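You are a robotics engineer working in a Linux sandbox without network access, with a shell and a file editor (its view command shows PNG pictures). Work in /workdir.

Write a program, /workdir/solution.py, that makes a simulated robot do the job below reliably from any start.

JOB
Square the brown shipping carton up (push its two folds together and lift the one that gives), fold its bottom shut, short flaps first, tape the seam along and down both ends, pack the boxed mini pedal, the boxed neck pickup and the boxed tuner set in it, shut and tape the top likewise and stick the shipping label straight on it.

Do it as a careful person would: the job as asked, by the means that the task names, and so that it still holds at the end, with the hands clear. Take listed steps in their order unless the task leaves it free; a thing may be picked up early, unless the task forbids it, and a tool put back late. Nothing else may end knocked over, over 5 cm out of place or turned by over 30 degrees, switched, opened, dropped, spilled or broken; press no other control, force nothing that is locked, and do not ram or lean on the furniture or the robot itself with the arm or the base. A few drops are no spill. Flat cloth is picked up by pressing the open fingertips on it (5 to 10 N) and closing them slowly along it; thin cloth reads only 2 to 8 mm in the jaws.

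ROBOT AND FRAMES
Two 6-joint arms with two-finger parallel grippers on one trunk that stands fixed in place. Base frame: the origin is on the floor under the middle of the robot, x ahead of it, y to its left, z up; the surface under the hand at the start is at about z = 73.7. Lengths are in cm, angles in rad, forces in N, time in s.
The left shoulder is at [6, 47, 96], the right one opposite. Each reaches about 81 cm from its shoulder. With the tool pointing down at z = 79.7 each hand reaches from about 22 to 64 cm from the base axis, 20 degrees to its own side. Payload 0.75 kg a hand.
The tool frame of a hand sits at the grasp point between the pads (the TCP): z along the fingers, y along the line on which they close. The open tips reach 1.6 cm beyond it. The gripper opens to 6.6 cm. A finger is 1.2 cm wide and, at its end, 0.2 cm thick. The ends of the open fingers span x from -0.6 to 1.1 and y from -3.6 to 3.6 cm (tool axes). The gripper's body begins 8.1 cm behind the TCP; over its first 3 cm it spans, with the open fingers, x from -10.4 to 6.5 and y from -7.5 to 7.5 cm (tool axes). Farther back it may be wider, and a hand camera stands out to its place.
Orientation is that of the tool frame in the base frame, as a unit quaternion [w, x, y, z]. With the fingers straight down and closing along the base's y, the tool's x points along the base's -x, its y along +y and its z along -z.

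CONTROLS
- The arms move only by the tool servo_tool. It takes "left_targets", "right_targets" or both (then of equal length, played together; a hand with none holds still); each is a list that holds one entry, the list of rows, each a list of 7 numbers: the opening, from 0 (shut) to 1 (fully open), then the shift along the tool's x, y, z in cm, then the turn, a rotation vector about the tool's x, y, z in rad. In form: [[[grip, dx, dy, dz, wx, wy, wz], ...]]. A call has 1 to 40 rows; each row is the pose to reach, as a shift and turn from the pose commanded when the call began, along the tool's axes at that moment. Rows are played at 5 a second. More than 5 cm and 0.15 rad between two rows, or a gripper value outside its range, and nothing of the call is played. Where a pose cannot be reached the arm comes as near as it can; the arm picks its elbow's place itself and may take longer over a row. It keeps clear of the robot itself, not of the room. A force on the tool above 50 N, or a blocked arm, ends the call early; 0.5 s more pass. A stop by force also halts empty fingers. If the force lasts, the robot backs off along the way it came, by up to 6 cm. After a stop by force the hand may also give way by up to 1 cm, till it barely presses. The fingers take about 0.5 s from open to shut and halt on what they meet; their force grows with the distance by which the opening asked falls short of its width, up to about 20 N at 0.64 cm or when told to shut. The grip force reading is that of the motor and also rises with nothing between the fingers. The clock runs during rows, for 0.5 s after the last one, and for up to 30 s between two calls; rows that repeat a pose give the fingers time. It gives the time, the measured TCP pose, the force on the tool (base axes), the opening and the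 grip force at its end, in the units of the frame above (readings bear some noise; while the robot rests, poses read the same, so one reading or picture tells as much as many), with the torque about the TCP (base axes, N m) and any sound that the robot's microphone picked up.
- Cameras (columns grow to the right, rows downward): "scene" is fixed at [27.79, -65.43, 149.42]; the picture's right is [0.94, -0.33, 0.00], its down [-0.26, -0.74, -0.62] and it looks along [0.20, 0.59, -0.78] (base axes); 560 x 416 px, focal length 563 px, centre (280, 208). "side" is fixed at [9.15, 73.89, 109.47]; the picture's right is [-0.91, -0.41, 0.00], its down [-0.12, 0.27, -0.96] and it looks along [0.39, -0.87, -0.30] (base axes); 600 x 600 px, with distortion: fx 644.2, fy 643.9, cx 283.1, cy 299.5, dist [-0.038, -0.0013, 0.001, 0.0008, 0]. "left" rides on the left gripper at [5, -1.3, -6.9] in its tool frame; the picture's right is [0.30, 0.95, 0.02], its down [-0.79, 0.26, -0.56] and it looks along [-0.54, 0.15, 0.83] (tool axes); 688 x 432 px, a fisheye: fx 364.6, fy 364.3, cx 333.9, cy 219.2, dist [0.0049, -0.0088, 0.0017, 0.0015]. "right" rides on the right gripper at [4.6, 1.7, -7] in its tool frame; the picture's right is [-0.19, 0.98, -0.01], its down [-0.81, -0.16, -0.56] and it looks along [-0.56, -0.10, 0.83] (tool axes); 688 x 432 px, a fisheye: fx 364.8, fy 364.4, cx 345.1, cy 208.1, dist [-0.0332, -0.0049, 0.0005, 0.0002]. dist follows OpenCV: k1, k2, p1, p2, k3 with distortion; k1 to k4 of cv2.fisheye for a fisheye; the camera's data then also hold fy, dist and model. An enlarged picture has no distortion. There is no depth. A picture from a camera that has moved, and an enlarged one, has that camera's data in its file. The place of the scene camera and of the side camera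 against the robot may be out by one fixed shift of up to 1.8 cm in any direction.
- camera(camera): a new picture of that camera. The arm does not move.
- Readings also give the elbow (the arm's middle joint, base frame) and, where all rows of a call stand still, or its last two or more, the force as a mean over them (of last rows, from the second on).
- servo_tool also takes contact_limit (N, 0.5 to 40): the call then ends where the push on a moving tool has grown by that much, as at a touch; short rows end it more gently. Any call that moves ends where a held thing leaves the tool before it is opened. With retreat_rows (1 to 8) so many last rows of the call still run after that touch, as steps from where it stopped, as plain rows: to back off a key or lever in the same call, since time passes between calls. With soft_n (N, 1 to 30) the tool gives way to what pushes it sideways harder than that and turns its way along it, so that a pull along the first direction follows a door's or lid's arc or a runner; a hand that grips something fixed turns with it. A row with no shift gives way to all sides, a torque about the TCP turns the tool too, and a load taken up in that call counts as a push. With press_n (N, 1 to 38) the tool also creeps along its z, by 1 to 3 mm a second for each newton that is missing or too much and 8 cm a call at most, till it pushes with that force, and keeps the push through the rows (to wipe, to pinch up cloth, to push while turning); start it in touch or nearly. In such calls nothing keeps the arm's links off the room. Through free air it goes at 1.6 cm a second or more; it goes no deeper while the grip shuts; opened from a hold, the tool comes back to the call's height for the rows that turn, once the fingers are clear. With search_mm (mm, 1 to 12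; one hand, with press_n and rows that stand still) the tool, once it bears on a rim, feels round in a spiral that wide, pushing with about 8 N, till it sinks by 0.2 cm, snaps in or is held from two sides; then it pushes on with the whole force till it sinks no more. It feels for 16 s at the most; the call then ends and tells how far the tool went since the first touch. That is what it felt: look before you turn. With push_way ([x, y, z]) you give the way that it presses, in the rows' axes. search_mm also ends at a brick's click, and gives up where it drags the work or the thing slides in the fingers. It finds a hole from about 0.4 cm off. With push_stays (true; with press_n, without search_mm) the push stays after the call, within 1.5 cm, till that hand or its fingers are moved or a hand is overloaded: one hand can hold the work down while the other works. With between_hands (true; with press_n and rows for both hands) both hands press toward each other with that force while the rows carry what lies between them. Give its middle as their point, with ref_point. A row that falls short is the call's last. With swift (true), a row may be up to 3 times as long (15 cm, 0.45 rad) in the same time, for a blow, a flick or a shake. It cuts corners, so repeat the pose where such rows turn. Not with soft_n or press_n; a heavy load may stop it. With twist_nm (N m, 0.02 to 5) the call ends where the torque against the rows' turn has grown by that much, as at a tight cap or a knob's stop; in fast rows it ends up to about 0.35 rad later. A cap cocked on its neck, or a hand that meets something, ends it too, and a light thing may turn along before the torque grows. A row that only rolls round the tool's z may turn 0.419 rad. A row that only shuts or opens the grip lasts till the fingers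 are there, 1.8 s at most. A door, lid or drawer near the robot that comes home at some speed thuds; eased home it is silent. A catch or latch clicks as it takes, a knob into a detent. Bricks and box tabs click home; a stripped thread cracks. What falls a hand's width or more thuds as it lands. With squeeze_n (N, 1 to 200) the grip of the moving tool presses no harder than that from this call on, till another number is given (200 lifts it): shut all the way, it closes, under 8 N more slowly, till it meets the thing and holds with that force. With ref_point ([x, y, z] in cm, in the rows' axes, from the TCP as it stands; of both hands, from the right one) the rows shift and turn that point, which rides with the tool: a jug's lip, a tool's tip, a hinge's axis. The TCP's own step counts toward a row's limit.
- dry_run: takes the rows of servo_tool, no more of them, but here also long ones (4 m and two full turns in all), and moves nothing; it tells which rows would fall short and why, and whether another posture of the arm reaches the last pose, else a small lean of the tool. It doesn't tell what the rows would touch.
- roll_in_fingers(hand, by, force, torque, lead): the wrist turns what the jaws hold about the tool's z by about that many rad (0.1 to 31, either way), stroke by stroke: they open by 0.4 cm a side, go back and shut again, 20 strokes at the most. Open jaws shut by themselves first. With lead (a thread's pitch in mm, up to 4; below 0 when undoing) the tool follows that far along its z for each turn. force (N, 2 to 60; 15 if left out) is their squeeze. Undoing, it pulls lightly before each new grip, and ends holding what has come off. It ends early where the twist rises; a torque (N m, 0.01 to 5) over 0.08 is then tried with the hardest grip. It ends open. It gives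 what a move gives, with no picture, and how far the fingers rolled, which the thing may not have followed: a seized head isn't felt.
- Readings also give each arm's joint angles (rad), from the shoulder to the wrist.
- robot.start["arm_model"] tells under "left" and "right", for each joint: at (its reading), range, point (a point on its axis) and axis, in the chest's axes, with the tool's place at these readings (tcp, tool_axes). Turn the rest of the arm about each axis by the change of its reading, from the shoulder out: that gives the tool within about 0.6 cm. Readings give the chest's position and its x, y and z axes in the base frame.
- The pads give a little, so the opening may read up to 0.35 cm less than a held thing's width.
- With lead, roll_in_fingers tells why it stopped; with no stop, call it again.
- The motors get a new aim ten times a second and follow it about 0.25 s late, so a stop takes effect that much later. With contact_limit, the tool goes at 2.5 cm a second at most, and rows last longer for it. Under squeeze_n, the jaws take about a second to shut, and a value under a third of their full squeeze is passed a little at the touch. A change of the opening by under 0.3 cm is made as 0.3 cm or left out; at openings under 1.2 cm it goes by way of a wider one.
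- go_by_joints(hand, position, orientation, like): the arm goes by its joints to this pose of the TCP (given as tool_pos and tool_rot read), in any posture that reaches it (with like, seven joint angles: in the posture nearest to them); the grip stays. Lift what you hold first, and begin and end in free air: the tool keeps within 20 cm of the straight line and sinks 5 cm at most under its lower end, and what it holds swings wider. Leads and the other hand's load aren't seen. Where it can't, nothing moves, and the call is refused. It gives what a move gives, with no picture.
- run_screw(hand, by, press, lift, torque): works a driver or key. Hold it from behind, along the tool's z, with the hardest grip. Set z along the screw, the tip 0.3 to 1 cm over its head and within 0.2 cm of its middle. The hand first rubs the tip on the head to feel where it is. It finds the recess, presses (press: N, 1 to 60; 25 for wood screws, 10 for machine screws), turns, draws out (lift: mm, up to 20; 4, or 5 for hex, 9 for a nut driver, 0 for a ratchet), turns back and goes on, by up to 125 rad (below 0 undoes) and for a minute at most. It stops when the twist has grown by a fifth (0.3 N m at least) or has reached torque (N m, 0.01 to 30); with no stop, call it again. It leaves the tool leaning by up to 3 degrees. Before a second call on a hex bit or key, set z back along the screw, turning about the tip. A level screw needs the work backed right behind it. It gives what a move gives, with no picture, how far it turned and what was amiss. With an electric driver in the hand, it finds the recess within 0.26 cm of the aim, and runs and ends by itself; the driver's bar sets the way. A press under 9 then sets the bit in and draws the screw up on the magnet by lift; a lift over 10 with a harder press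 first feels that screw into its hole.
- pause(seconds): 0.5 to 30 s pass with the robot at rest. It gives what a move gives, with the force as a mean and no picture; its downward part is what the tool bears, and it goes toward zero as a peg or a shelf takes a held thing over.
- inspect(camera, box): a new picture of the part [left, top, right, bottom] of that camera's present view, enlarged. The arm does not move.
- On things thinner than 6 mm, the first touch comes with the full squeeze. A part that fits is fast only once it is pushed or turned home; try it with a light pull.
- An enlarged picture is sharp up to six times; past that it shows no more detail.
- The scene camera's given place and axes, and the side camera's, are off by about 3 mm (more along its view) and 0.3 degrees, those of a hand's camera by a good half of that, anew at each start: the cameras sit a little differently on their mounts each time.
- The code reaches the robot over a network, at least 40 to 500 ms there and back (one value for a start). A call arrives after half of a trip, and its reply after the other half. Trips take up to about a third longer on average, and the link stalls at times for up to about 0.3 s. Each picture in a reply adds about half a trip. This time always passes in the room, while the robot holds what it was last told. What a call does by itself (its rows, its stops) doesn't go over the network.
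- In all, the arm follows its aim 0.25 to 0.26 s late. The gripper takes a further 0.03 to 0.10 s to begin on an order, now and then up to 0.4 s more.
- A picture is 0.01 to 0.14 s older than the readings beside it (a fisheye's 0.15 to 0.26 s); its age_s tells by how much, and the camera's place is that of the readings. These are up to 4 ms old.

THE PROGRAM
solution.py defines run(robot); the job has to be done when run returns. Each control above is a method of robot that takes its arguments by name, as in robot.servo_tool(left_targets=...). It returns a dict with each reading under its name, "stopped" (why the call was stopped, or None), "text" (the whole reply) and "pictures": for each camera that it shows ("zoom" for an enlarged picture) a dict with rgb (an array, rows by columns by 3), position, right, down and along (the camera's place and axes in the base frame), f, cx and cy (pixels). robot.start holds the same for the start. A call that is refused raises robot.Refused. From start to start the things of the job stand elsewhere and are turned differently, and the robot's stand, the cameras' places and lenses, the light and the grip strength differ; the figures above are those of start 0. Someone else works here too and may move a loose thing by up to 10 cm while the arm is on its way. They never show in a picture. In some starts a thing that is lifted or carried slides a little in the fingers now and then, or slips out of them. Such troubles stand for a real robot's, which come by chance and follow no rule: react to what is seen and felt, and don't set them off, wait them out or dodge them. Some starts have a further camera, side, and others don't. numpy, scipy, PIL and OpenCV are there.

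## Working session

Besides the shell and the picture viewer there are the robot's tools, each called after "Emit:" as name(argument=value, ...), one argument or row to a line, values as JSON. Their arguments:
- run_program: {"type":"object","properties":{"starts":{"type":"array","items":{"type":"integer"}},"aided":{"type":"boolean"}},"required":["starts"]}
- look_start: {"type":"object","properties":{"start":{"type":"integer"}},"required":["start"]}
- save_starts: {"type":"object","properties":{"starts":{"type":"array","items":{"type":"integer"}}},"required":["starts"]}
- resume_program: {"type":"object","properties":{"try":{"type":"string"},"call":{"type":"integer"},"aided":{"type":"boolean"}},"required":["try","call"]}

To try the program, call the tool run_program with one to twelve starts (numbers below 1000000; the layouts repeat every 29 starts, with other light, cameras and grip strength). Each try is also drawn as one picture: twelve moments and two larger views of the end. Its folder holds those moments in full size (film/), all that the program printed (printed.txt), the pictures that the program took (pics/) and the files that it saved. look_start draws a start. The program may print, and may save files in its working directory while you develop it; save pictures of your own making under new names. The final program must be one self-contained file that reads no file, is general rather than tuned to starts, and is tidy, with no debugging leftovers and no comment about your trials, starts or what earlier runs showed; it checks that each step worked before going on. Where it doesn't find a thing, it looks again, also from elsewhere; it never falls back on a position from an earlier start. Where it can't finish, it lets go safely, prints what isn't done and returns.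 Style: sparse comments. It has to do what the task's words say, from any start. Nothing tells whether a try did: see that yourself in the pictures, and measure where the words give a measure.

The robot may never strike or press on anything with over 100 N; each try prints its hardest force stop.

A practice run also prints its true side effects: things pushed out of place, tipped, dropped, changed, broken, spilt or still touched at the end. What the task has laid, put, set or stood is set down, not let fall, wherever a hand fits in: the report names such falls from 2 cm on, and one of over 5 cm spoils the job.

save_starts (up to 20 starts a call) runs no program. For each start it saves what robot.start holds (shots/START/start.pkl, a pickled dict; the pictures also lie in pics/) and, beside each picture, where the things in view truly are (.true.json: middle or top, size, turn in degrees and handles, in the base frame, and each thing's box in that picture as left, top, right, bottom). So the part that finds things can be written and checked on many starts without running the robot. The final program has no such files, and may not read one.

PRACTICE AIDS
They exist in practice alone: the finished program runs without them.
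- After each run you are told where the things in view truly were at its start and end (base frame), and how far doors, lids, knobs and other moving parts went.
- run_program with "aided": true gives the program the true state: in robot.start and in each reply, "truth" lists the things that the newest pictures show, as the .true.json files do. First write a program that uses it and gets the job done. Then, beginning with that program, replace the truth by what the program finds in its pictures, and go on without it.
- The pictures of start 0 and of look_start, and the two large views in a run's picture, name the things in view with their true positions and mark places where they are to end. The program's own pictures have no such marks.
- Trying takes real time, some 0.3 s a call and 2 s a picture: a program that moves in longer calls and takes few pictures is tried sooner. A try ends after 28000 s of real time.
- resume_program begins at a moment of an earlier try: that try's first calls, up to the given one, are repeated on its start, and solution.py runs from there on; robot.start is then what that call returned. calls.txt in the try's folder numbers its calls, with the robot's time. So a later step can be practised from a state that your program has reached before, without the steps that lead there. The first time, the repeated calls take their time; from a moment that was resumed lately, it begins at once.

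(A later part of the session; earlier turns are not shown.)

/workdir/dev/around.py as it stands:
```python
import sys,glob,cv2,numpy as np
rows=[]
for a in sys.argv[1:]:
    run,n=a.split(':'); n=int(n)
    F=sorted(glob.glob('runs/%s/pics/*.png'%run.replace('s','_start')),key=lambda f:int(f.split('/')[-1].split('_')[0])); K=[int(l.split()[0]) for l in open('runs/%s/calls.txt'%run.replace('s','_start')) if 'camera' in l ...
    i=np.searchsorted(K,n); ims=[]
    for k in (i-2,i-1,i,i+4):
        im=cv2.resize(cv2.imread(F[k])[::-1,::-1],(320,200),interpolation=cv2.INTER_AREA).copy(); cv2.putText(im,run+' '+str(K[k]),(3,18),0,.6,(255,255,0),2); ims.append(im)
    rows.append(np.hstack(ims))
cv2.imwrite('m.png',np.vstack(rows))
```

```bash
cd /workdir && sed -n 225,275p runs/159_start210/calls.txt | awk '{printf "%s:%s%s ", $1, $2, substr($4,1,1)}'; echo; python3 dev/around.py 159s210:253 159s210:262 159s210:510 159s210:524; grep -n "def \|^class " src/f_job.py
```

```text
225:478.5s 226:479.8s 227:481.2s 228:483.6s 229:489.0s 230:490.4s 231:491.6s 232:494.3s 233:496.9s 234:497.2c 235:501.0s 236:501.3c 237:504.9s 238:505.2c 239:508.6s 240:511.2s 241:512.4s 242:514.0s 243:515.2s 244:516.6s 245:518.4s 246:519.8s 247:523.2s 248:525.8s 249:527.4s 250:528.4s 251:535.1s 252:537.8s 253:538.9g 254:539.8g 255:541.4s 256:547.3s 257:547.8c 258:548.1c 259:551.1s 260:551.4c 261:551.9c 262:560.1s 263:560.5c 264:560.9c 265:562.3s 266:568.4s 267:570.4s 268:575.2s 269:576.6s 270:578.6s 271:580.7s 272:586.7s 273:587.0c 274:587.5c 275:590.7s 
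11:def hinged(hinge, degrees, radius, lift):
17:class Job(Bench):
20:    def __init__(self, robot):
24:    def steps(self):
31:    def achieve(self, action, check=None, tries=3):
47:    def withdraw(self):
58:    def let_go(self, arm, rise, grip=1.0):
63:    def rest(self):
66:    def feel(self, goals, depth=2.0):
82:    def box_grasp(self, name, packing, frame=None):
94:        def ease(goal):
103:    def take_box(self, name, packing):
126:    def holding(frame, held, push=NO_PUSH):
131:    def set_down(self, goal):
136:    def needed_room(self):
146:    def in_the_way(self, name):
150:    def clear_bench(self):
155:    def neighbours(self, name):
161:    def rake(self, name):
163:        def press(frame, z, force=0.0):
166:        def cost(path):
181:    def park(self, name):
189:        def cost(place):
206:    def stow(self, name, turn, route):
208:        def at(y, z):
233:    def see_packed(self, name, place):
242:    def ready_to_pack(self):
246:    def shove(self):
248:        def inside(y, z, force=0.0):
252:        def outside(x, gap, force=0.0):
264:    def put_in(self, name, turn, *route):
265:        def packed():
268:        def put():
277:    def pack(self):
287:    def opening_place(self):
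291:        def cost(place):
300:    def drag(self, flat, target):
302:        def press(u, z, force):
310:    def poke(self, arm, frame, y, z, force=(0, 0), tilt=0.3):
316:    def folds(self, frame, angle, force=0.0, slack=0.0):
324:    def seat_on_folds(self, flat, nudge):
326:        def beside(z):
346:    def span(self):
349:    def open_tube(self):
367:    def erect(self):
374:        def corner(angle, force):
388:    def square_up(self):
389:        def stands():
399:    def clasp(self, frame, roll, half, force=0.0):
405:    def carry_carton(self, route, half):
415:    def tumble(self, start, end, half, rolls):
424:    def stand_up(self):
430:    def quarter_turn(self):
441:    def turn_over(self):
442:        def upright():
448:    def swivel(self, target):
450:        def pinch(u, rise, grip):
462:    def slide(self, target):
464:        def fork(u, gap):
476:    def position(self, xy, yaw, tolerance=1.5):
478:        def miss():
481:        def shift():
487:        def near():
497:    def crease(self, bend, angles, last):
515:    def fold_short_flaps(self):
519:        def bend(angle, force=0.0, off=0.0):
530:    def bend_long_flaps(self, folding, backing=()):
532:        def touch(side, angle, radius, force, off):
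537:        def bend(angle, force=0.0, off=0.0):
544:    def tuck(self):
546:        def astride(y, z):
556:    def fold_long_flaps(self):
561:    def fold_shut(self):
562:        def short_flaps_down():
567:        def long_flaps_down():
571:        def fold():
583:    def gun_goal(self, attitude):
589:    def gun_route(self):
591:        def eased(attitude):
600:    def grip_gun(self):
602:        def grasp(height):
622:    def take_gun(self):
635:    def put_gun_back(self):
642:    def gun_views(self, from_above=False):
647:    def see_held_gun(self, views):
653:    def top(self):
656:    def rolling(self, x, z, lean, force=(0, 0), sway=0.0):
663:    def roll(self, *steps, speed=4.0):
672:    def land(self, x, z, lean, force):
676:    def hold_carton(self, x, y, azimuth, tilt, grip):
682:    def release_carton(self):
686:    def take_bearings(self, past_end):
694:    def flip_wrist(self, x):
696:        def crook(angles):
706:    def tape_far_end(self):
721:    def mount_top(self):
731:    def tape_seam(self):
748:    def tape_near_end(self):
763:    def cut_tape(self):
774:    def taped(self):
789:    def seal(self):
790:        def run_strip():
806:    def nip(self, label, x, z, grip=0.0, pitch=0.3):
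811:    def take_label(self):
813:        def comfort(angle):
830:    def label_place(self, turn=0.0):
833:    def aim_label(self):
844:    def lay_label(self):
846:        def dab(x):
864:    def stick_label(self):
865:        def labelled():
872:def run(robot):
```

View /workdir/m.png

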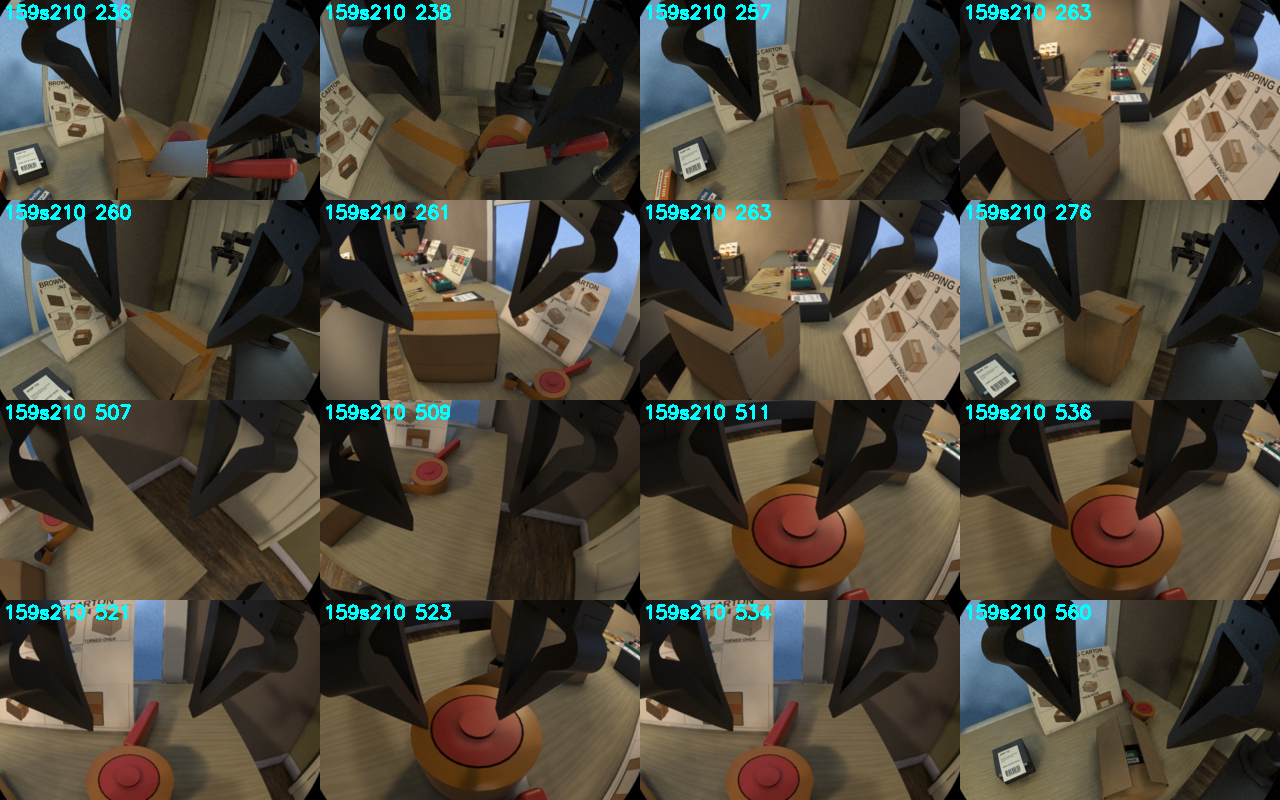

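```bash
cd /workdir && sed -n 1,82p src/f_job.py && sed -n 578,805p src/f_job.py && sed -n 860,900p src/f_job.py
```

```text
# ---------------------------------------------------------------- the job

HANGING = Rz(-PI / 2) @ Ry(PI / 2 + 0.17)  # canted, so that a push on the roller keeps the handle against the hand
CARRIED = vec(50, -34, 31, -1.9, PI / 2)
JAWS = 6.6
PACKING_GRASP = (0.43, 0, -0.5)
ANY_GRASP = sorted(product(np.arange(0, 0.71, 0.1), (0, -0.2, 0.2), (-0.5, -2, 1.5, -3.3, 3)),
                   key=lambda grasp: np.abs(grasp) @ (1, 4, 0.25))


def hinged(hinge, degrees, radius, lift):
    """A point over a flap that is folded inward from upright: its distance from the middle, and its height."""
    a = rad(degrees)
    return vec(hinge - radius * np.sin(a) + lift * np.cos(a), radius * np.cos(a) + lift * np.sin(a))


class Job(Bench):
    HOME, PACKING, SHELF, TAPING_YAW = vec(41, -6), vec(38, -3), vec(42, 24), -0.42

    def __init__(self, robot):
        super().__init__(robot)
        self.floor, self.held_gun, self.trim, self.nip_angle = {}, None, np.zeros(3), 0.0

    def steps(self):
        return [("finding the things", self.survey), ("making room", self.clear_bench),
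                ("squaring the carton up", self.square_up), ("folding the bottom shut", self.fold_shut),
                ("taping the bottom", self.seal), ("turning the carton over", self.turn_over),
                ("packing the three boxes", self.pack), ("folding the top shut", self.fold_shut),
                ("taping the top", self.seal), ("sticking the label on", self.stick_label)]

    def achieve(self, action, check=None, tries=3):
        """Repeats an action till it runs through, or, given a check, till that shows it has worked."""
        reason = "it did not come out right"
        for _ in range(tries):
            try:
                action()
                if not check:
                    return
            except Failed as trouble:
                reason = str(trouble)
                print("Setback:", reason)
                self.withdraw()
            if check and check():
                return
        raise Failed(reason)

    def withdraw(self):
        """Backs both hands off the work and puts back what they still hold."""
        for arm in self.arms:
            if arm.gap < 1:
                arm.unload()
        self.move({arm: Goal(arm.aim.p - 3 * arm.aim.R[:, 2] + UP, push=NO_PUSH) for arm in self.arms}, 6.0)
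        if self.left.origin:
            self.set_down(self.left.origin)
        if self.right.origin:
            self.put_gun_back()

    def let_go(self, arm, rise, grip=1.0):
        arm.unload()
        self.move({arm: Goal(grip=grip, push=NO_PUSH)}, hold=2)
        self.move({arm: Goal(arm.aim.p + rise * UP)}, 10.0)

    def rest(self):
        self.travel(self.both(self.aside))

    def feel(self, goals, depth=2.0):
        """Lowers the fingertips from their goals till they touch; gives the height that each arm reads there."""
        heights, lags = {}, {arm: [] for arm in goals}
        for step in np.arange(0, depth, 0.2):
            moving = [arm for arm in goals if arm not in heights]
            self.move({arm: goals[arm]._replace(p=goals[arm].p - step * UP) for arm in moving}, 3.0)
            for arm in moving:
                lags[arm].append(arm.lag[2])
                if arm.lag[2] < min(max(lags[arm][-4:]) - 0.3, -0.25):
                    heights[arm] = arm.tip[2]
            if len(heights) == len(goals):
                return {arm: heights[arm] for arm in goals}
        raise Failed("the fingers felt nothing")

    # ------------------------------------------------------------ the three boxes

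    def box_grasp(self, name, packing, frame=None):
        enough = [33, 39, 42]
        self.achieve(fold, long_flaps_down, len(enough))

    # ------------------------------------------------------------ tape

    def gun_goal(self, attitude):
        """The goal for an attitude of the gun: its handle's place, its heading and its dip."""
        x, y, z, heading, dip = attitude
        R = Rz(heading) @ Ry(dip)
        return self.holding(Frame(vec(x, y, self.table + z) - R @ HANDLE, R), self.held_gun)

    def gun_route(self):
        """From where the gun lies to where it hangs; it is nose-heavy, so its nose stays low till it is steep."""
        def eased(attitude):
            goals = [self.gun_goal(attitude - vec(0, 0, 0, 0, less)) for less in np.arange(0, 0.8, 0.05)]
            return max(goals, key=lambda goal: min(0.15, self.right.ease(goal, 3)))

        x, y, _ = self.gun.world(HANDLE)
        rising = [(x, y, z, self.gun.yaw, dip) for z, dip in ((7, 0.33), (11, 0.55), (14.6, 0.8), (17.2, 1.05))]
        swinging = np.linspace((x, y, 23, self.gun.yaw, 1.05), CARRIED, 7)
        return [eased(attitude) for attitude in (*rising, *swinging)]

    def grip_gun(self):
        """Takes the handle as deep as the bench lets the fingers go, so that the gun twists little between them."""
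        def grasp(height):
            return tip_at(self.gun.world(HANDLE + (0.45, 0, height - 1.8)), self.gun.R @ pointing(0, 0.22), 0.7)

        arm = self.right
        self.see_gun()
        gun = self.confirm("tape gun", arm, grasp(7), GUN_SHAPE, self.gun)
        self.gun, trim = self.spot(gun.p, gun.yaw, 3.05), arm.lag * (1, 1, 0)
        self.move({arm: grasp(1.3).shifted(trim)}, 6.0)
        rise = self.feel({arm: grasp(0.7).shifted(trim)}, 2.8)[arm] - self.table - 0.25
        if rise > 1.3:
            raise Failed("a finger landed on the tape gun")
        self.gun = self.spot(gun.p, gun.yaw, 3.05 + rise)
        self.move({arm: [grasp(0.15).shifted(trim), Goal(grip=0.0)]}, 2.0, hold=4, squeeze_n=200)
        if abs(arm.gap - 1.8) > 0.7:
            self.let_go(arm, 8)
            raise Failed("the fingers missed the tape gun's handle")
        self.held_gun = Frame(np.zeros(3), Ry(0.33)).then(arm.now.frame.relative(self.gun))
        arm.weight, arm.balance, arm.origin = 4.0, vec(-8, 0, 1), grasp(0.2)
        arm.load = self.held_gun.world(GUN_SHAPE.lines[:, 0])

    def take_gun(self):
        """Lifts the gun by its handle, about which it may swing down a little."""
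        arm, self.trim = self.right, np.zeros(3)
        self.grip_gun()
        self.move({arm: self.gun_route()}, 10.0)
        if arm.gap < 1:
            raise Failed("the tape gun slipped out of the fingers")
        self.travel({arm: self.rolling(6, 9, 0)})
        self.see_held_gun(self.gun_views())
        shallow, twisted = self.held_gun.local(PAD)[2] > -1.3, self.held_gun.R[1, 1] < np.cos(0.2)
        if shallow or twisted or arm.ease(self.rolling(END + 2, 1.5, 0)) < -0.1:
            raise Failed("the tape gun has slid in the fingers")

    def put_gun_back(self):
        arm = self.right
        self.unflip(arm, self.gun_goal(CARRIED + (0, 0, self.rim - 7, 0, 0)))
        self.move({arm: [goal.shifted(2.7 * UP) for goal in self.gun_route()[::-1]]}, 10.0)
        self.move({arm: Goal(*arm.origin.frame)}, 6.0)
        self.let_go(arm, 10, 0.8)

    def gun_views(self, from_above=False):
        target = self.right.now.frame.then(self.held_gun).at(9, -3, 0)
        return [self.glance({self.left: gaze(target, self.left.bearing(target) + turn, tilt, 33)})[0]
                for turn, tilt in [(-0.65, 1.2), (0.1, 0.9)] + from_above * [(-0.65, 0.55)]]

    def see_held_gun(self, views):
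        arm = self.right
        self.held_gun = self.see_held("tape gun", arm, views, GUN_SHAPE, self.held_gun, 0.08)
        arm.contact, arm.balance = self.held_gun.world(ROLLER), self.held_gun.at(2, 0, 0)

    @property
    def top(self):
        return self.spot(self.carton.p, self.carton.yaw, self.rim + BOARD)

    def rolling(self, x, z, lean, force=(0, 0), sway=0.0):
        """The goal that has the gun's roller at x and z in the plane of the seam."""
        top = self.top
        R = top.R @ Rx(-sway) @ Ry(-lean) @ HANGING
        return self.holding(Frame(top.world(self.trim + (x, 0, z)) - R @ ROLLER, R), self.held_gun,
                            top.R @ vec(force[0], 0, force[1]))

    def roll(self, *steps, speed=4.0):
        """Leads the roller through the steps and trims away what the arm gives; tells where the roller seems to be."""
        arm, (x, z, *_), self.body.heard = self.right, steps[-1], ""
        if not self.move({arm: [self.rolling(*step) for step in steps]}, speed):
            raise Failed("the tape gun was held up")
        place = self.top.local(arm.now.frame.world(arm.contact))
        self.trim = np.clip(self.trim + 0.6 * ((x, 0, z) - place), -1.5, 1.5) * (0, 1, z < 0)
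        return place

    def land(self, x, z, lean, force):
        self.trim = np.zeros(3)
        return self.roll((x, z, lean), (x, z, lean, force))

    def hold_carton(self, x, y, azimuth, tilt, grip):
        R = self.top.R @ pointing(azimuth, tilt)
        self.travel({self.left: tip_at(self.top.at(x, y, 7), R, grip)})
        self.move({self.left: [tip_at(self.top.at(x, y, z), R, grip, -force * UP)
                               for z, force in ((1.0, 4), (0.8 * np.sin(tilt), 12))]}, 5.0)

    def release_carton(self):
        arm = self.left
        self.move({arm: [Goal(arm.aim.p + self.top.R @ way, push=NO_PUSH) for way in ((0, 0, 3), (0, 8, 7))]}, 10.0)

    def take_bearings(self, past_end):
        """The gun has play between the fingers; the left hand looks where it now is, and takes hold again."""
        self.release_carton()
        views = self.gun_views(from_above=past_end)
        self.see_held_gun(views)
        self.track_shut_carton(views)
        self.hold_carton(2, 0 if past_end else 4.5, -1.0, 0.55, 0.6)

    def flip_wrist(self, x):
        """Leans the gun on through the pose in which the wrist is straight, with the roller just above the seam."""
        def crook(angles):
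            q = arm.solve(*self.rolling(x, z, angles[0], sway=angles[1]).frame)
            return q[4] * vec(np.cos(q[3]), np.sin(q[3]))

        arm, z = self.right, ROLLER_RADIUS + 0.7
        lean, sway = least_squares(crook, [0.25, 0.0]).x
        self.roll((x, z, lean - 0.3), (x, z, lean - 0.25, (0, 0), sway), (x, z, lean - 0.15, (0, 0), sway))
        self.body.sweep(arm, arm.solve(*self.rolling(x, z, lean + 0.15, sway=sway).frame, bend=-1))
        self.roll((x, z, lean + 0.25, (0, 0), sway), (x, z, 0.6))

    def tape_far_end(self):
        """Presses the roller low on the far wall till tape is heard to leave the roll, and takes it up to the edge."""
        wall = END + ROLLER_RADIUS
        self.hold_carton(-3, 0, -0.3, 0.6, 1.0)
        self.track_shut_carton([self.look(self.left)])
        self.roll((END, 3.5, 0), (wall + 1.5, 1.5, 0), (wall + 1, -5.2, -0.1), speed=8.0)
        self.roll((wall - 0.3, -5.2, -0.1))
        for force in (4.5, 6, 7.5):
            self.roll((wall - 2.4, -3.7, -0.1, (-force, 0)))
            if "rip" in self.body.heard:
                break
        for z in (-2.5, -0.8):
            self.roll((wall - 2.4, z, -0.1, (-force - 0.7, 1)))
        self.roll((wall - 0.5, -0.8, -0.1))

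    def mount_top(self):
        """Draws the strip over the far edge; a twisted gun's roller sinks past the edge or catches on it."""
        r = ROLLER_RADIUS
        for x in END - vec(2.8, 4.2):
            self.roll((END + 0.8, r + 1.3, -0.1), (x, r + 1.3, -0.1))
            if self.land(x, r, -0.1, (0, -8))[2] > r - 0.8 and self.roll((x - 2.5, r, 0, (-1, -8)))[0] < x - 1:
                return
            self.roll((x + 2, r + 0.7, -0.1))
        raise Failed("the tape gun's roller did not get onto the top")

    def tape_seam(self):
        """Rolls along the seam; where no tape is heard to leave the roll, the gun has swung aside."""
        r = ROLLER_RADIUS
        self.roll((3.2, r, 0, (-1, -8)))
        self.hold_carton(6, 5, -1.3, 1.1, 0.4)
        for x in (-1, -7):
            self.roll((x, r, 0, (-1, -8)))
        self.flip_wrist(-7)
        for force in (6, 5, 8):
            self.take_bearings(past_end=False)
            self.roll((-6, r + 0.7, 0.6))
            self.land(-6, r, 0.6, (0, -force))
            self.roll((0.9 - END, r, 0.6, (-0.5, -force)))
            if "rip" in self.body.heard:
                return
            self.roll((0.9 - END, r + 1.5, 0.6), (-7, r + 1, 0.6))

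    def tape_near_end(self):
        """Takes the strip over the edge and down the near wall; a first touch takes up the gun's play."""
        r, wall = ROLLER_RADIUS, END + ROLLER_RADIUS
        self.roll((0.9 - END, r + 1, 0.6), (-END, r + 1, 1.1), (-wall - 0.7, r, 1.1), (-wall - 0.7, -0.6, 1.1))
        self.roll((1.5 - wall, -0.6, 1.1, (3.5, 0)))
        for force in (4.5, 5.5, 6.5):
            self.roll((0.5 - wall, -0.6, 1.1))
            self.take_bearings(past_end=True)
            self.roll((-wall - 0.5, -0.5, 1.1))
            self.land(1 - wall, -0.5, 1.1, (force, 0))
            for z in (-2.2, -4.3):
                self.roll((1 - wall, z, 1.1, (force, -1)))
            if "rip" in self.body.heard:
                return

    def cut_tape(self):
        """Tilts the gun till its blade snaps the strip."""
        wall = END + ROLLER_RADIUS
        for lean in (0.9, 0.8, 0.7, 0.6):
            self.roll((0.5 - wall, -4.2, lean, (6, 0)))
            if "snap" in self.body.heard and "rip" not in self.body.heard:
                break
        self.roll((-wall - 1, -3.5, 0.8), (-wall - 2, 4, 0.8))
        self.release_carton()
        self.move({self.left: Goal(self.left.aim.p + vec(0, 10, 4)), self.right: self.rolling(-12, 8, 0.7)})

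    def taped(self):
        """Whether tape runs along the seam and down both ends."""
        views = self.see_carton((self.posture, SHUT, self.TAPING_YAW))
        self.flaps = FOLDED
        if not tape_covers(views, self.top):
            return False
        far, near = (Frame(self.carton.at(x, 0, self.rim), self.carton.R) for x in (END, -END))
        legs = np.zeros(2)
        for turn, tilt in ((-0.1, 0), (0.05, -0.15), (0, 0.2)):
            if legs.min() < 3.3:
                views = self.glance({self.right: gaze(far.p - 4 * UP, 1.95 + turn, 0.9 + tilt, 26),
                                     self.left: gaze(near.p - 4 * UP, -0.9 - turn, 0.6 + tilt, 26)})
                legs = np.maximum(legs, [*map(tape_leg, views, (far, near))])
        return legs.min() >= 3.3

    def seal(self):
        def run_strip():
            self.position(self.HOME, self.TAPING_YAW)
            self.achieve(self.take_gun, tries=4)
            if not self.carton_unmoved(self.left):
                raise Failed("the carton has moved")
            self.tape_far_end()
            self.mount_top()
            self.tape_seam()
            self.tape_near_end()
            self.cut_tape()
            self.put_gun_back()

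        self.achieve(run_strip, self.taped)

    # ------------------------------------------------------------ label

        self.move({left: [self.nip(aim, x, z, 0.2, 0.45) for x, z in ((-4, 2), (-10, 8))]}, 5.0)
        self.move({right: dab(2.5)[3:] + [goal for x in (-3.8, 0, 4.2) for goal in dab(x)]}, 6.0)
        self.let_go(right, 8)

    def stick_label(self):
        def labelled():
            views = self.see_carton((UPRIGHT, SHUT, self.TAPING_YAW))
            return find(views, LABEL_SHAPE, self.label_place(), 6, 0.1).support > 0.25

        self.achieve(self.lay_label, labelled)


def run(robot):
    job = Job(robot)
    steps = job.steps()
    try:
        while steps:
            steps[0][1]()
            steps.pop(0)
    except (Failed, robot.Refused) as trouble:
        print(f"Gave up, because {trouble}. Not done:", ", ".join(name for name, _ in steps))
    for wind_up in [job.withdraw] * bool(steps) + [job.rest]:
        try:
            wind_up()
        except (Failed, robot.Refused) as trouble:
            print("The hands may not be clear:", trouble)
```

```bash
cd /workdir && cat src/b_robot.py
```

```text
# ---------------------------------------------------------------- arms

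class Goal(namedtuple("Goal", "p R grip push", defaults=(None,) * 4)):
    """A tool pose, an opening and a force to exert; what is left out stays as it is."""

    @property
    def frame(self):
        return Frame(self.p, self.R)

    def shifted(self, by):
        return self._replace(p=self.p + by)

    def above(self, height):
        return self._replace(p=vec(*self.p[:2], max(self.p[2], height)), push=NO_PUSH)


def tip_at(p, R, grip=None, push=NO_PUSH, tip=TIP):
    return Goal(p - R @ tip, R, grip, push)


def gaze(target, azimuth, tilt, distance):
    """A goal from which the hand's camera sees the target past the open fingers."""
    R = pointing(azimuth, tilt - 0.35)
    return Goal(target - R @ (vec(4.8, 0, -7) + distance * Ry(-0.35) @ UP), R, 1.0, NO_PUSH)


class Arm:
    """Kinematics of one arm, with its calibration and a model of its soft joints."""

    LOW = vec(-3.054, -1.815, 0.035, -3.054, -1.832, -3.054) + 0.02
    HIGH = vec(3.054, 1.221, 3.106, 3.054, 2.199, 3.054) - 0.02
    UPPER, FORE, HAND = vec(5.955, 0, 30), 30.0, 20.0
    FLANGE = Ry(PI / 2)
    FRICTION = vec(1.7, 11.0, 7.5, 4.0, 4.0, 3.0) * 1e-3
    COMPLIANCE = vec(16.0, 4.2, 3.8, 8.5, 6.0, 80.0) * 1e-5
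    SAG = np.array([[0, 0, 0], [49.7, 33.2, -2.5], [0, 29.6, 14.7], [0, 0, 33], [0, 0, 16], [0, 0, 0]]) * 1e-5

    def __init__(self, name):
        self.name = name
        self.side = 1 if name == "left" else -1
        self.shoulder = vec(6, 47 * self.side, 96)
        self.offset, self.shift, self.mount = np.zeros(6), np.zeros(3), np.zeros(6)
        self.way = np.zeros(6)
        self.grip, self.push, self.white = 1.0, NO_PUSH, None
        self.unload()

    def unload(self):
        self.weight, self.balance, self.contact, self.load, self.origin = 0.0, np.zeros(3), TIP, np.zeros((0, 3)), None

    def links(self, q):
        """Joint axes, a point on each axis, and the tool pose of the uncalibrated arm."""
        upper = Rz(q[0]) @ Ry(q[1])
        fore = upper @ Ry(q[2] - PI / 2)
        rolled = fore @ Rx(q[3])
        hand = rolled @ Ry(q[4])
        elbow = self.shoulder + upper @ self.UPPER
        wrist = elbow + self.FORE * fore[:, 0]
        axes = np.array([UP, upper[:, 1], upper[:, 1], fore[:, 0], rolled[:, 1], hand[:, 0]])
        points = np.array([self.shoulder, self.shoulder, elbow, wrist, wrist, wrist])
        return axes, points, wrist + self.HAND * hand[:, 0], hand @ Rx(q[5]) @ self.FLANGE

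    def pose(self, q):
        p, R = self.links(q)[2:]
        return p + self.shift, R

    def solve(self, p, R, bend=1):
        """Joint angles for a true tool pose; bend is the sign of the wrist's pitch joint."""
        w = p - self.shift - self.HAND * R[:, 2] - self.shoulder
        upper, crank = norm(self.UPPER), np.arctan2(self.UPPER[0], self.UPPER[2])
        d = min(norm(w), upper + self.FORE - 0.1)
        q1 = np.arctan2(w[1], w[0])
        q2 = np.arctan2(norm(w[:2]), w[2]) - crank - np.arccos((upper**2 + d**2 - self.FORE**2) / (2 * upper * d))
        q3 = PI + crank - np.arccos((upper**2 + self.FORE**2 - d**2) / (2 * upper * self.FORE))
        W = (Rz(q1) @ Ry(q2 + q3 - PI / 2)).T @ R @ self.FLANGE.T
        return vec(q1, q2, q3, np.arctan2(bend * W[1, 0], -bend * W[2, 0]),
                   bend * np.arccos(np.clip(W[0, 0], -1, 1)), np.arctan2(bend * W[0, 1], bend * W[0, 2]))

    def limited(self, q):
        return np.clip(q, self.LOW + self.offset, self.HIGH + self.offset)

    def ease(self, goal, rise=0.0):
        """How far the joints stay from their ends and from a straight wrist, at a goal and above it."""
        places = goal.p + np.linspace(0, rise, 4)[:, None] * UP
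        q = np.array([self.solve(p, goal.R) for p in places])
        slack = (59.5 - norm(places - self.HAND * goal.R[:, 2] - self.shoulder)) / 10
        return min((q - self.LOW).min(), (self.HIGH - q).min(), q[:, 4].min() - 0.1, slack.min())

    def bearing(self, p):
        return np.arctan2(*(p - self.shoulder)[1::-1])

    def upright(self, p):
        """The most upright tool whose tips reach a point with ease."""
        tools = [pointing(self.bearing(p), tilt) for tilt in np.arange(0, 1.3, 0.02)]
        return next((R for R in tools if norm(p - 21.6 * R[:, 2] - self.shoulder) < 57), tools[-1])

    def read(self, reply):
        mirror = vec(-self.side, 1, 1, -self.side, 1, -self.side)
        self.reading = np.delete(reply[self.name + "_joint angles"], 2) * mirror
        self.force = vec(*reply[self.name + "_contact_force"])
        self.gap = reply[self.name + "_finger_gap"]

    def adopt(self):
        """Takes the place where the arm stands as its aim, as the controller does after a stop."""
        self.sent = self.links(self.reading)[2:]
        self.q = self.reading + self.offset
        self.way, self.push = np.zeros(6), np.zeros(3)

    def command(self, q, push):
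        """The pose to send so that the joints, despite sag and friction, come to q and push as asked."""
        self.way = np.clip(self.way + (q - self.q) / 0.002, -1, 1)
        self.q, self.push = q, push
        axes, points, p, R = self.links(q)
        levers = np.diff([points[1], points[2], points[3], p], axis=0)
        sag = (self.SAG * (axes @ np.cross(levers, UP).T)).sum(1)
        torque = (np.cross(axes, p + R @ self.contact - points) @ push
                  + np.cross(axes, p + R @ self.balance - points) @ UP * self.weight)
        aim = q - self.offset + sag + self.FRICTION * self.way + self.COMPLIANCE * torque
        return self.links(np.clip(aim, self.LOW, self.HIGH))[2:]

    @property
    def bend(self):
        return 1 if self.q[4] >= 0 else -1

    @property
    def aim(self):
        return Goal(*self.pose(self.q), self.grip, self.push)

    @property
    def now(self):
        return Goal(*self.pose(self.reading + self.offset))

    @property
    def tip(self):
        return self.now.p + self.now.R @ TIP

    @property
    def lag(self):
        return self.aim.p - self.now.p

    def between(self, a, b, u, swing):
        """Joint angles a fraction u of the way from goal a to goal b."""
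        if swing:
            qa, qb = self.solve(a.p, a.R, self.bend), self.solve(b.p, b.R, self.bend)
            R = self.pose(qa + u * (qb - qa))[1]
        else:
            R = a.R @ rot(u * rotvec(a.R.T @ b.R))
        return self.limited(self.solve(a.p + u * (b.p - a.p), R, self.bend))

    def stride(self, qs):
        """The largest step of a joint path, as a share of what one row may do."""
        poses = [self.pose(q) for q in qs]
        turns = [norm(rotvec(a[1].T @ b[1])) for a, b in zip(poses, poses[1:])]
        return max(max(turns) / 0.125, np.abs(np.diff(qs, axis=0)).max() / 0.2)


class Body:
    """Moves both arms in the calibrated frame and takes pictures."""

    def __init__(self, robot):
        self.robot = robot
        self.left, self.right = self.arms = Arm("left"), Arm("right")
        self.scene_error = np.zeros(6)
        self.heard = ""
        self.note(robot.start)
        for arm in self.arms:
            arm.adopt()

    def note(self, reply):
        for arm in self.arms:
            arm.read(reply)
        self.heard += " ".join(line for line in reply.get("text", "").split("\n") if line.startswith("heard"))
        return not reply.get("stopped") and "out of reach" not in reply.get("text", "")

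    def jump(self, arm, q):
        """Goes by the joints, through free air; this also puts the record of the arm's aim right."""
        before = arm.q
        p, R = arm.command(q, np.zeros(3))
        x, y, z, w = Rotation.from_matrix(R).as_quat()
        like = np.insert((q - arm.offset) * vec(-arm.side, 1, 1, -arm.side, 1, -arm.side), 2, 0)
        try:
            done = self.note(self.robot.go_by_joints(hand=arm.name, position=p.tolist(),
                                                     orientation=vec(w, x, y, z).tolist(), like=like.tolist()))
        except self.robot.Refused:
            arm.q = before
            return False
        arm.sent = p, R
        if not done:
            arm.adopt()
        return done

    def sweep(self, arm, q):
        """Turns the joints evenly to q, which can take the wrist through its straight position."""
        steps = 2 + int(np.abs(q - arm.q).max() / 0.07)
        self.play({arm: [(step, arm.grip, NO_PUSH) for step in np.linspace(arm.q, q, steps)]})
        if np.abs(arm.reading + arm.offset - q).max() > 0.4 and not self.jump(arm, q):
            arm.adopt()
            raise Failed(f"the {arm.name} wrist would not turn")

    def play(self, paths, hold=0, **options):
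        """Plays equally long lists of (joint angles, grip, push), one for each moving arm."""
        rows = {arm: [(*arm.sent, arm.grip)] for arm in paths}
        for steps in zip(*paths.values()):
            ends = {arm: (rows[arm][-1], arm.command(q, push), grip) for arm, (q, grip, push) in zip(paths, steps)}
            parts = 1 + int(max(max(norm(b[0] - a[0]) / 4.9, norm(rotvec(a[1].T @ b[1])) / 0.148)
                                for a, b, _ in ends.values()))
            for arm, (a, b, grip) in ends.items():
                rows[arm] += [(a[0] + u * (b[0] - a[0]), a[1] @ rot(u * rotvec(a[1].T @ b[1])), grip)
                              for u in np.arange(1, parts + 1) / parts]
        rows = {arm: r[1:] + r[-1:] * hold for arm, r in rows.items()}
        for first in range(0, max(map(len, rows.values())), 40):
            targets = {}
            for arm, r in rows.items():
                p0, R0 = arm.sent
                chunk = r[first:first + 40]
                targets[arm.name + "_targets"] = [[np.r_[grip, (p - p0) @ R0, rotvec(R0.T @ R)].tolist()
                                                   for p, R, grip in chunk]]
                arm.sent, arm.grip = chunk[-1][:2], chunk[-1][2]
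            reply = self.robot.servo_tool(**targets, **options)
            if not self.note(reply):
                self.recover(rows)
                if "left the tool" in (reply["stopped"] or ""):
                    for arm in self.arms:
                        arm.unload()
                    raise Failed("a thing slipped out of the fingers")
                return False
        return True

    def recover(self, stopped):
        """A stop makes the controller drop both arms' aims; an arm that was only pressing presses on."""
        pressing = {arm: [(arm.q, arm.grip, arm.push)] for arm in self.arms if arm not in stopped and arm.push.any()}
        for arm in self.arms:
            arm.adopt()
            self.jump(arm, arm.q)
        if pressing:
            self.play(pressing)

    def move(self, routes, speed=15.0, swing=False, hold=0, **options):
        """Leads each arm through its goals in straight lines. With swing, the wrist turns by its joints."""
        routes = {arm: [r] if isinstance(r, Goal) else r for arm, r in routes.items()}
        here = {arm: arm.aim for arm in routes}
        paths = {arm: [] for arm in routes}
        for k in range(max(map(len, routes.values()))):
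            there = {arm: Goal(*(old if new is None else new for old, new in zip(here[arm], r[min(k, len(r) - 1)])))
                     for arm, r in routes.items()}
            n = 1 + int(max(max(norm(there[a].p - here[a].p) * 5 / speed, norm(there[a].push - here[a].push) / 3)
                            for a in routes) - 1e-6)
            for _ in range(3):
                us = np.linspace(0, 1, n + 1)
                qs = {a: [a.between(here[a], there[a], u, swing) for u in us] for a in routes}
                excess = max(a.stride(qs[a]) for a in routes)
                if excess <= 1:
                    break
                n = min(int(n * excess) + 1, 80)
            for a in routes:
                paths[a] += [(q, there[a].grip, here[a].push + u * (there[a].push - here[a].push))
                             for q, u in zip(qs[a][1:], us[1:])]
            here = there
        return self.play(paths, hold, **options)

    def look(self, arm=None):
        """A calibrated picture from an arm's camera, or else from the scene camera."""
        name = arm.name if arm else "scene"
        view = View(self.robot.camera(camera=name)["pictures"][name], arm)
        view.place(self.scene_error)
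        return view
```

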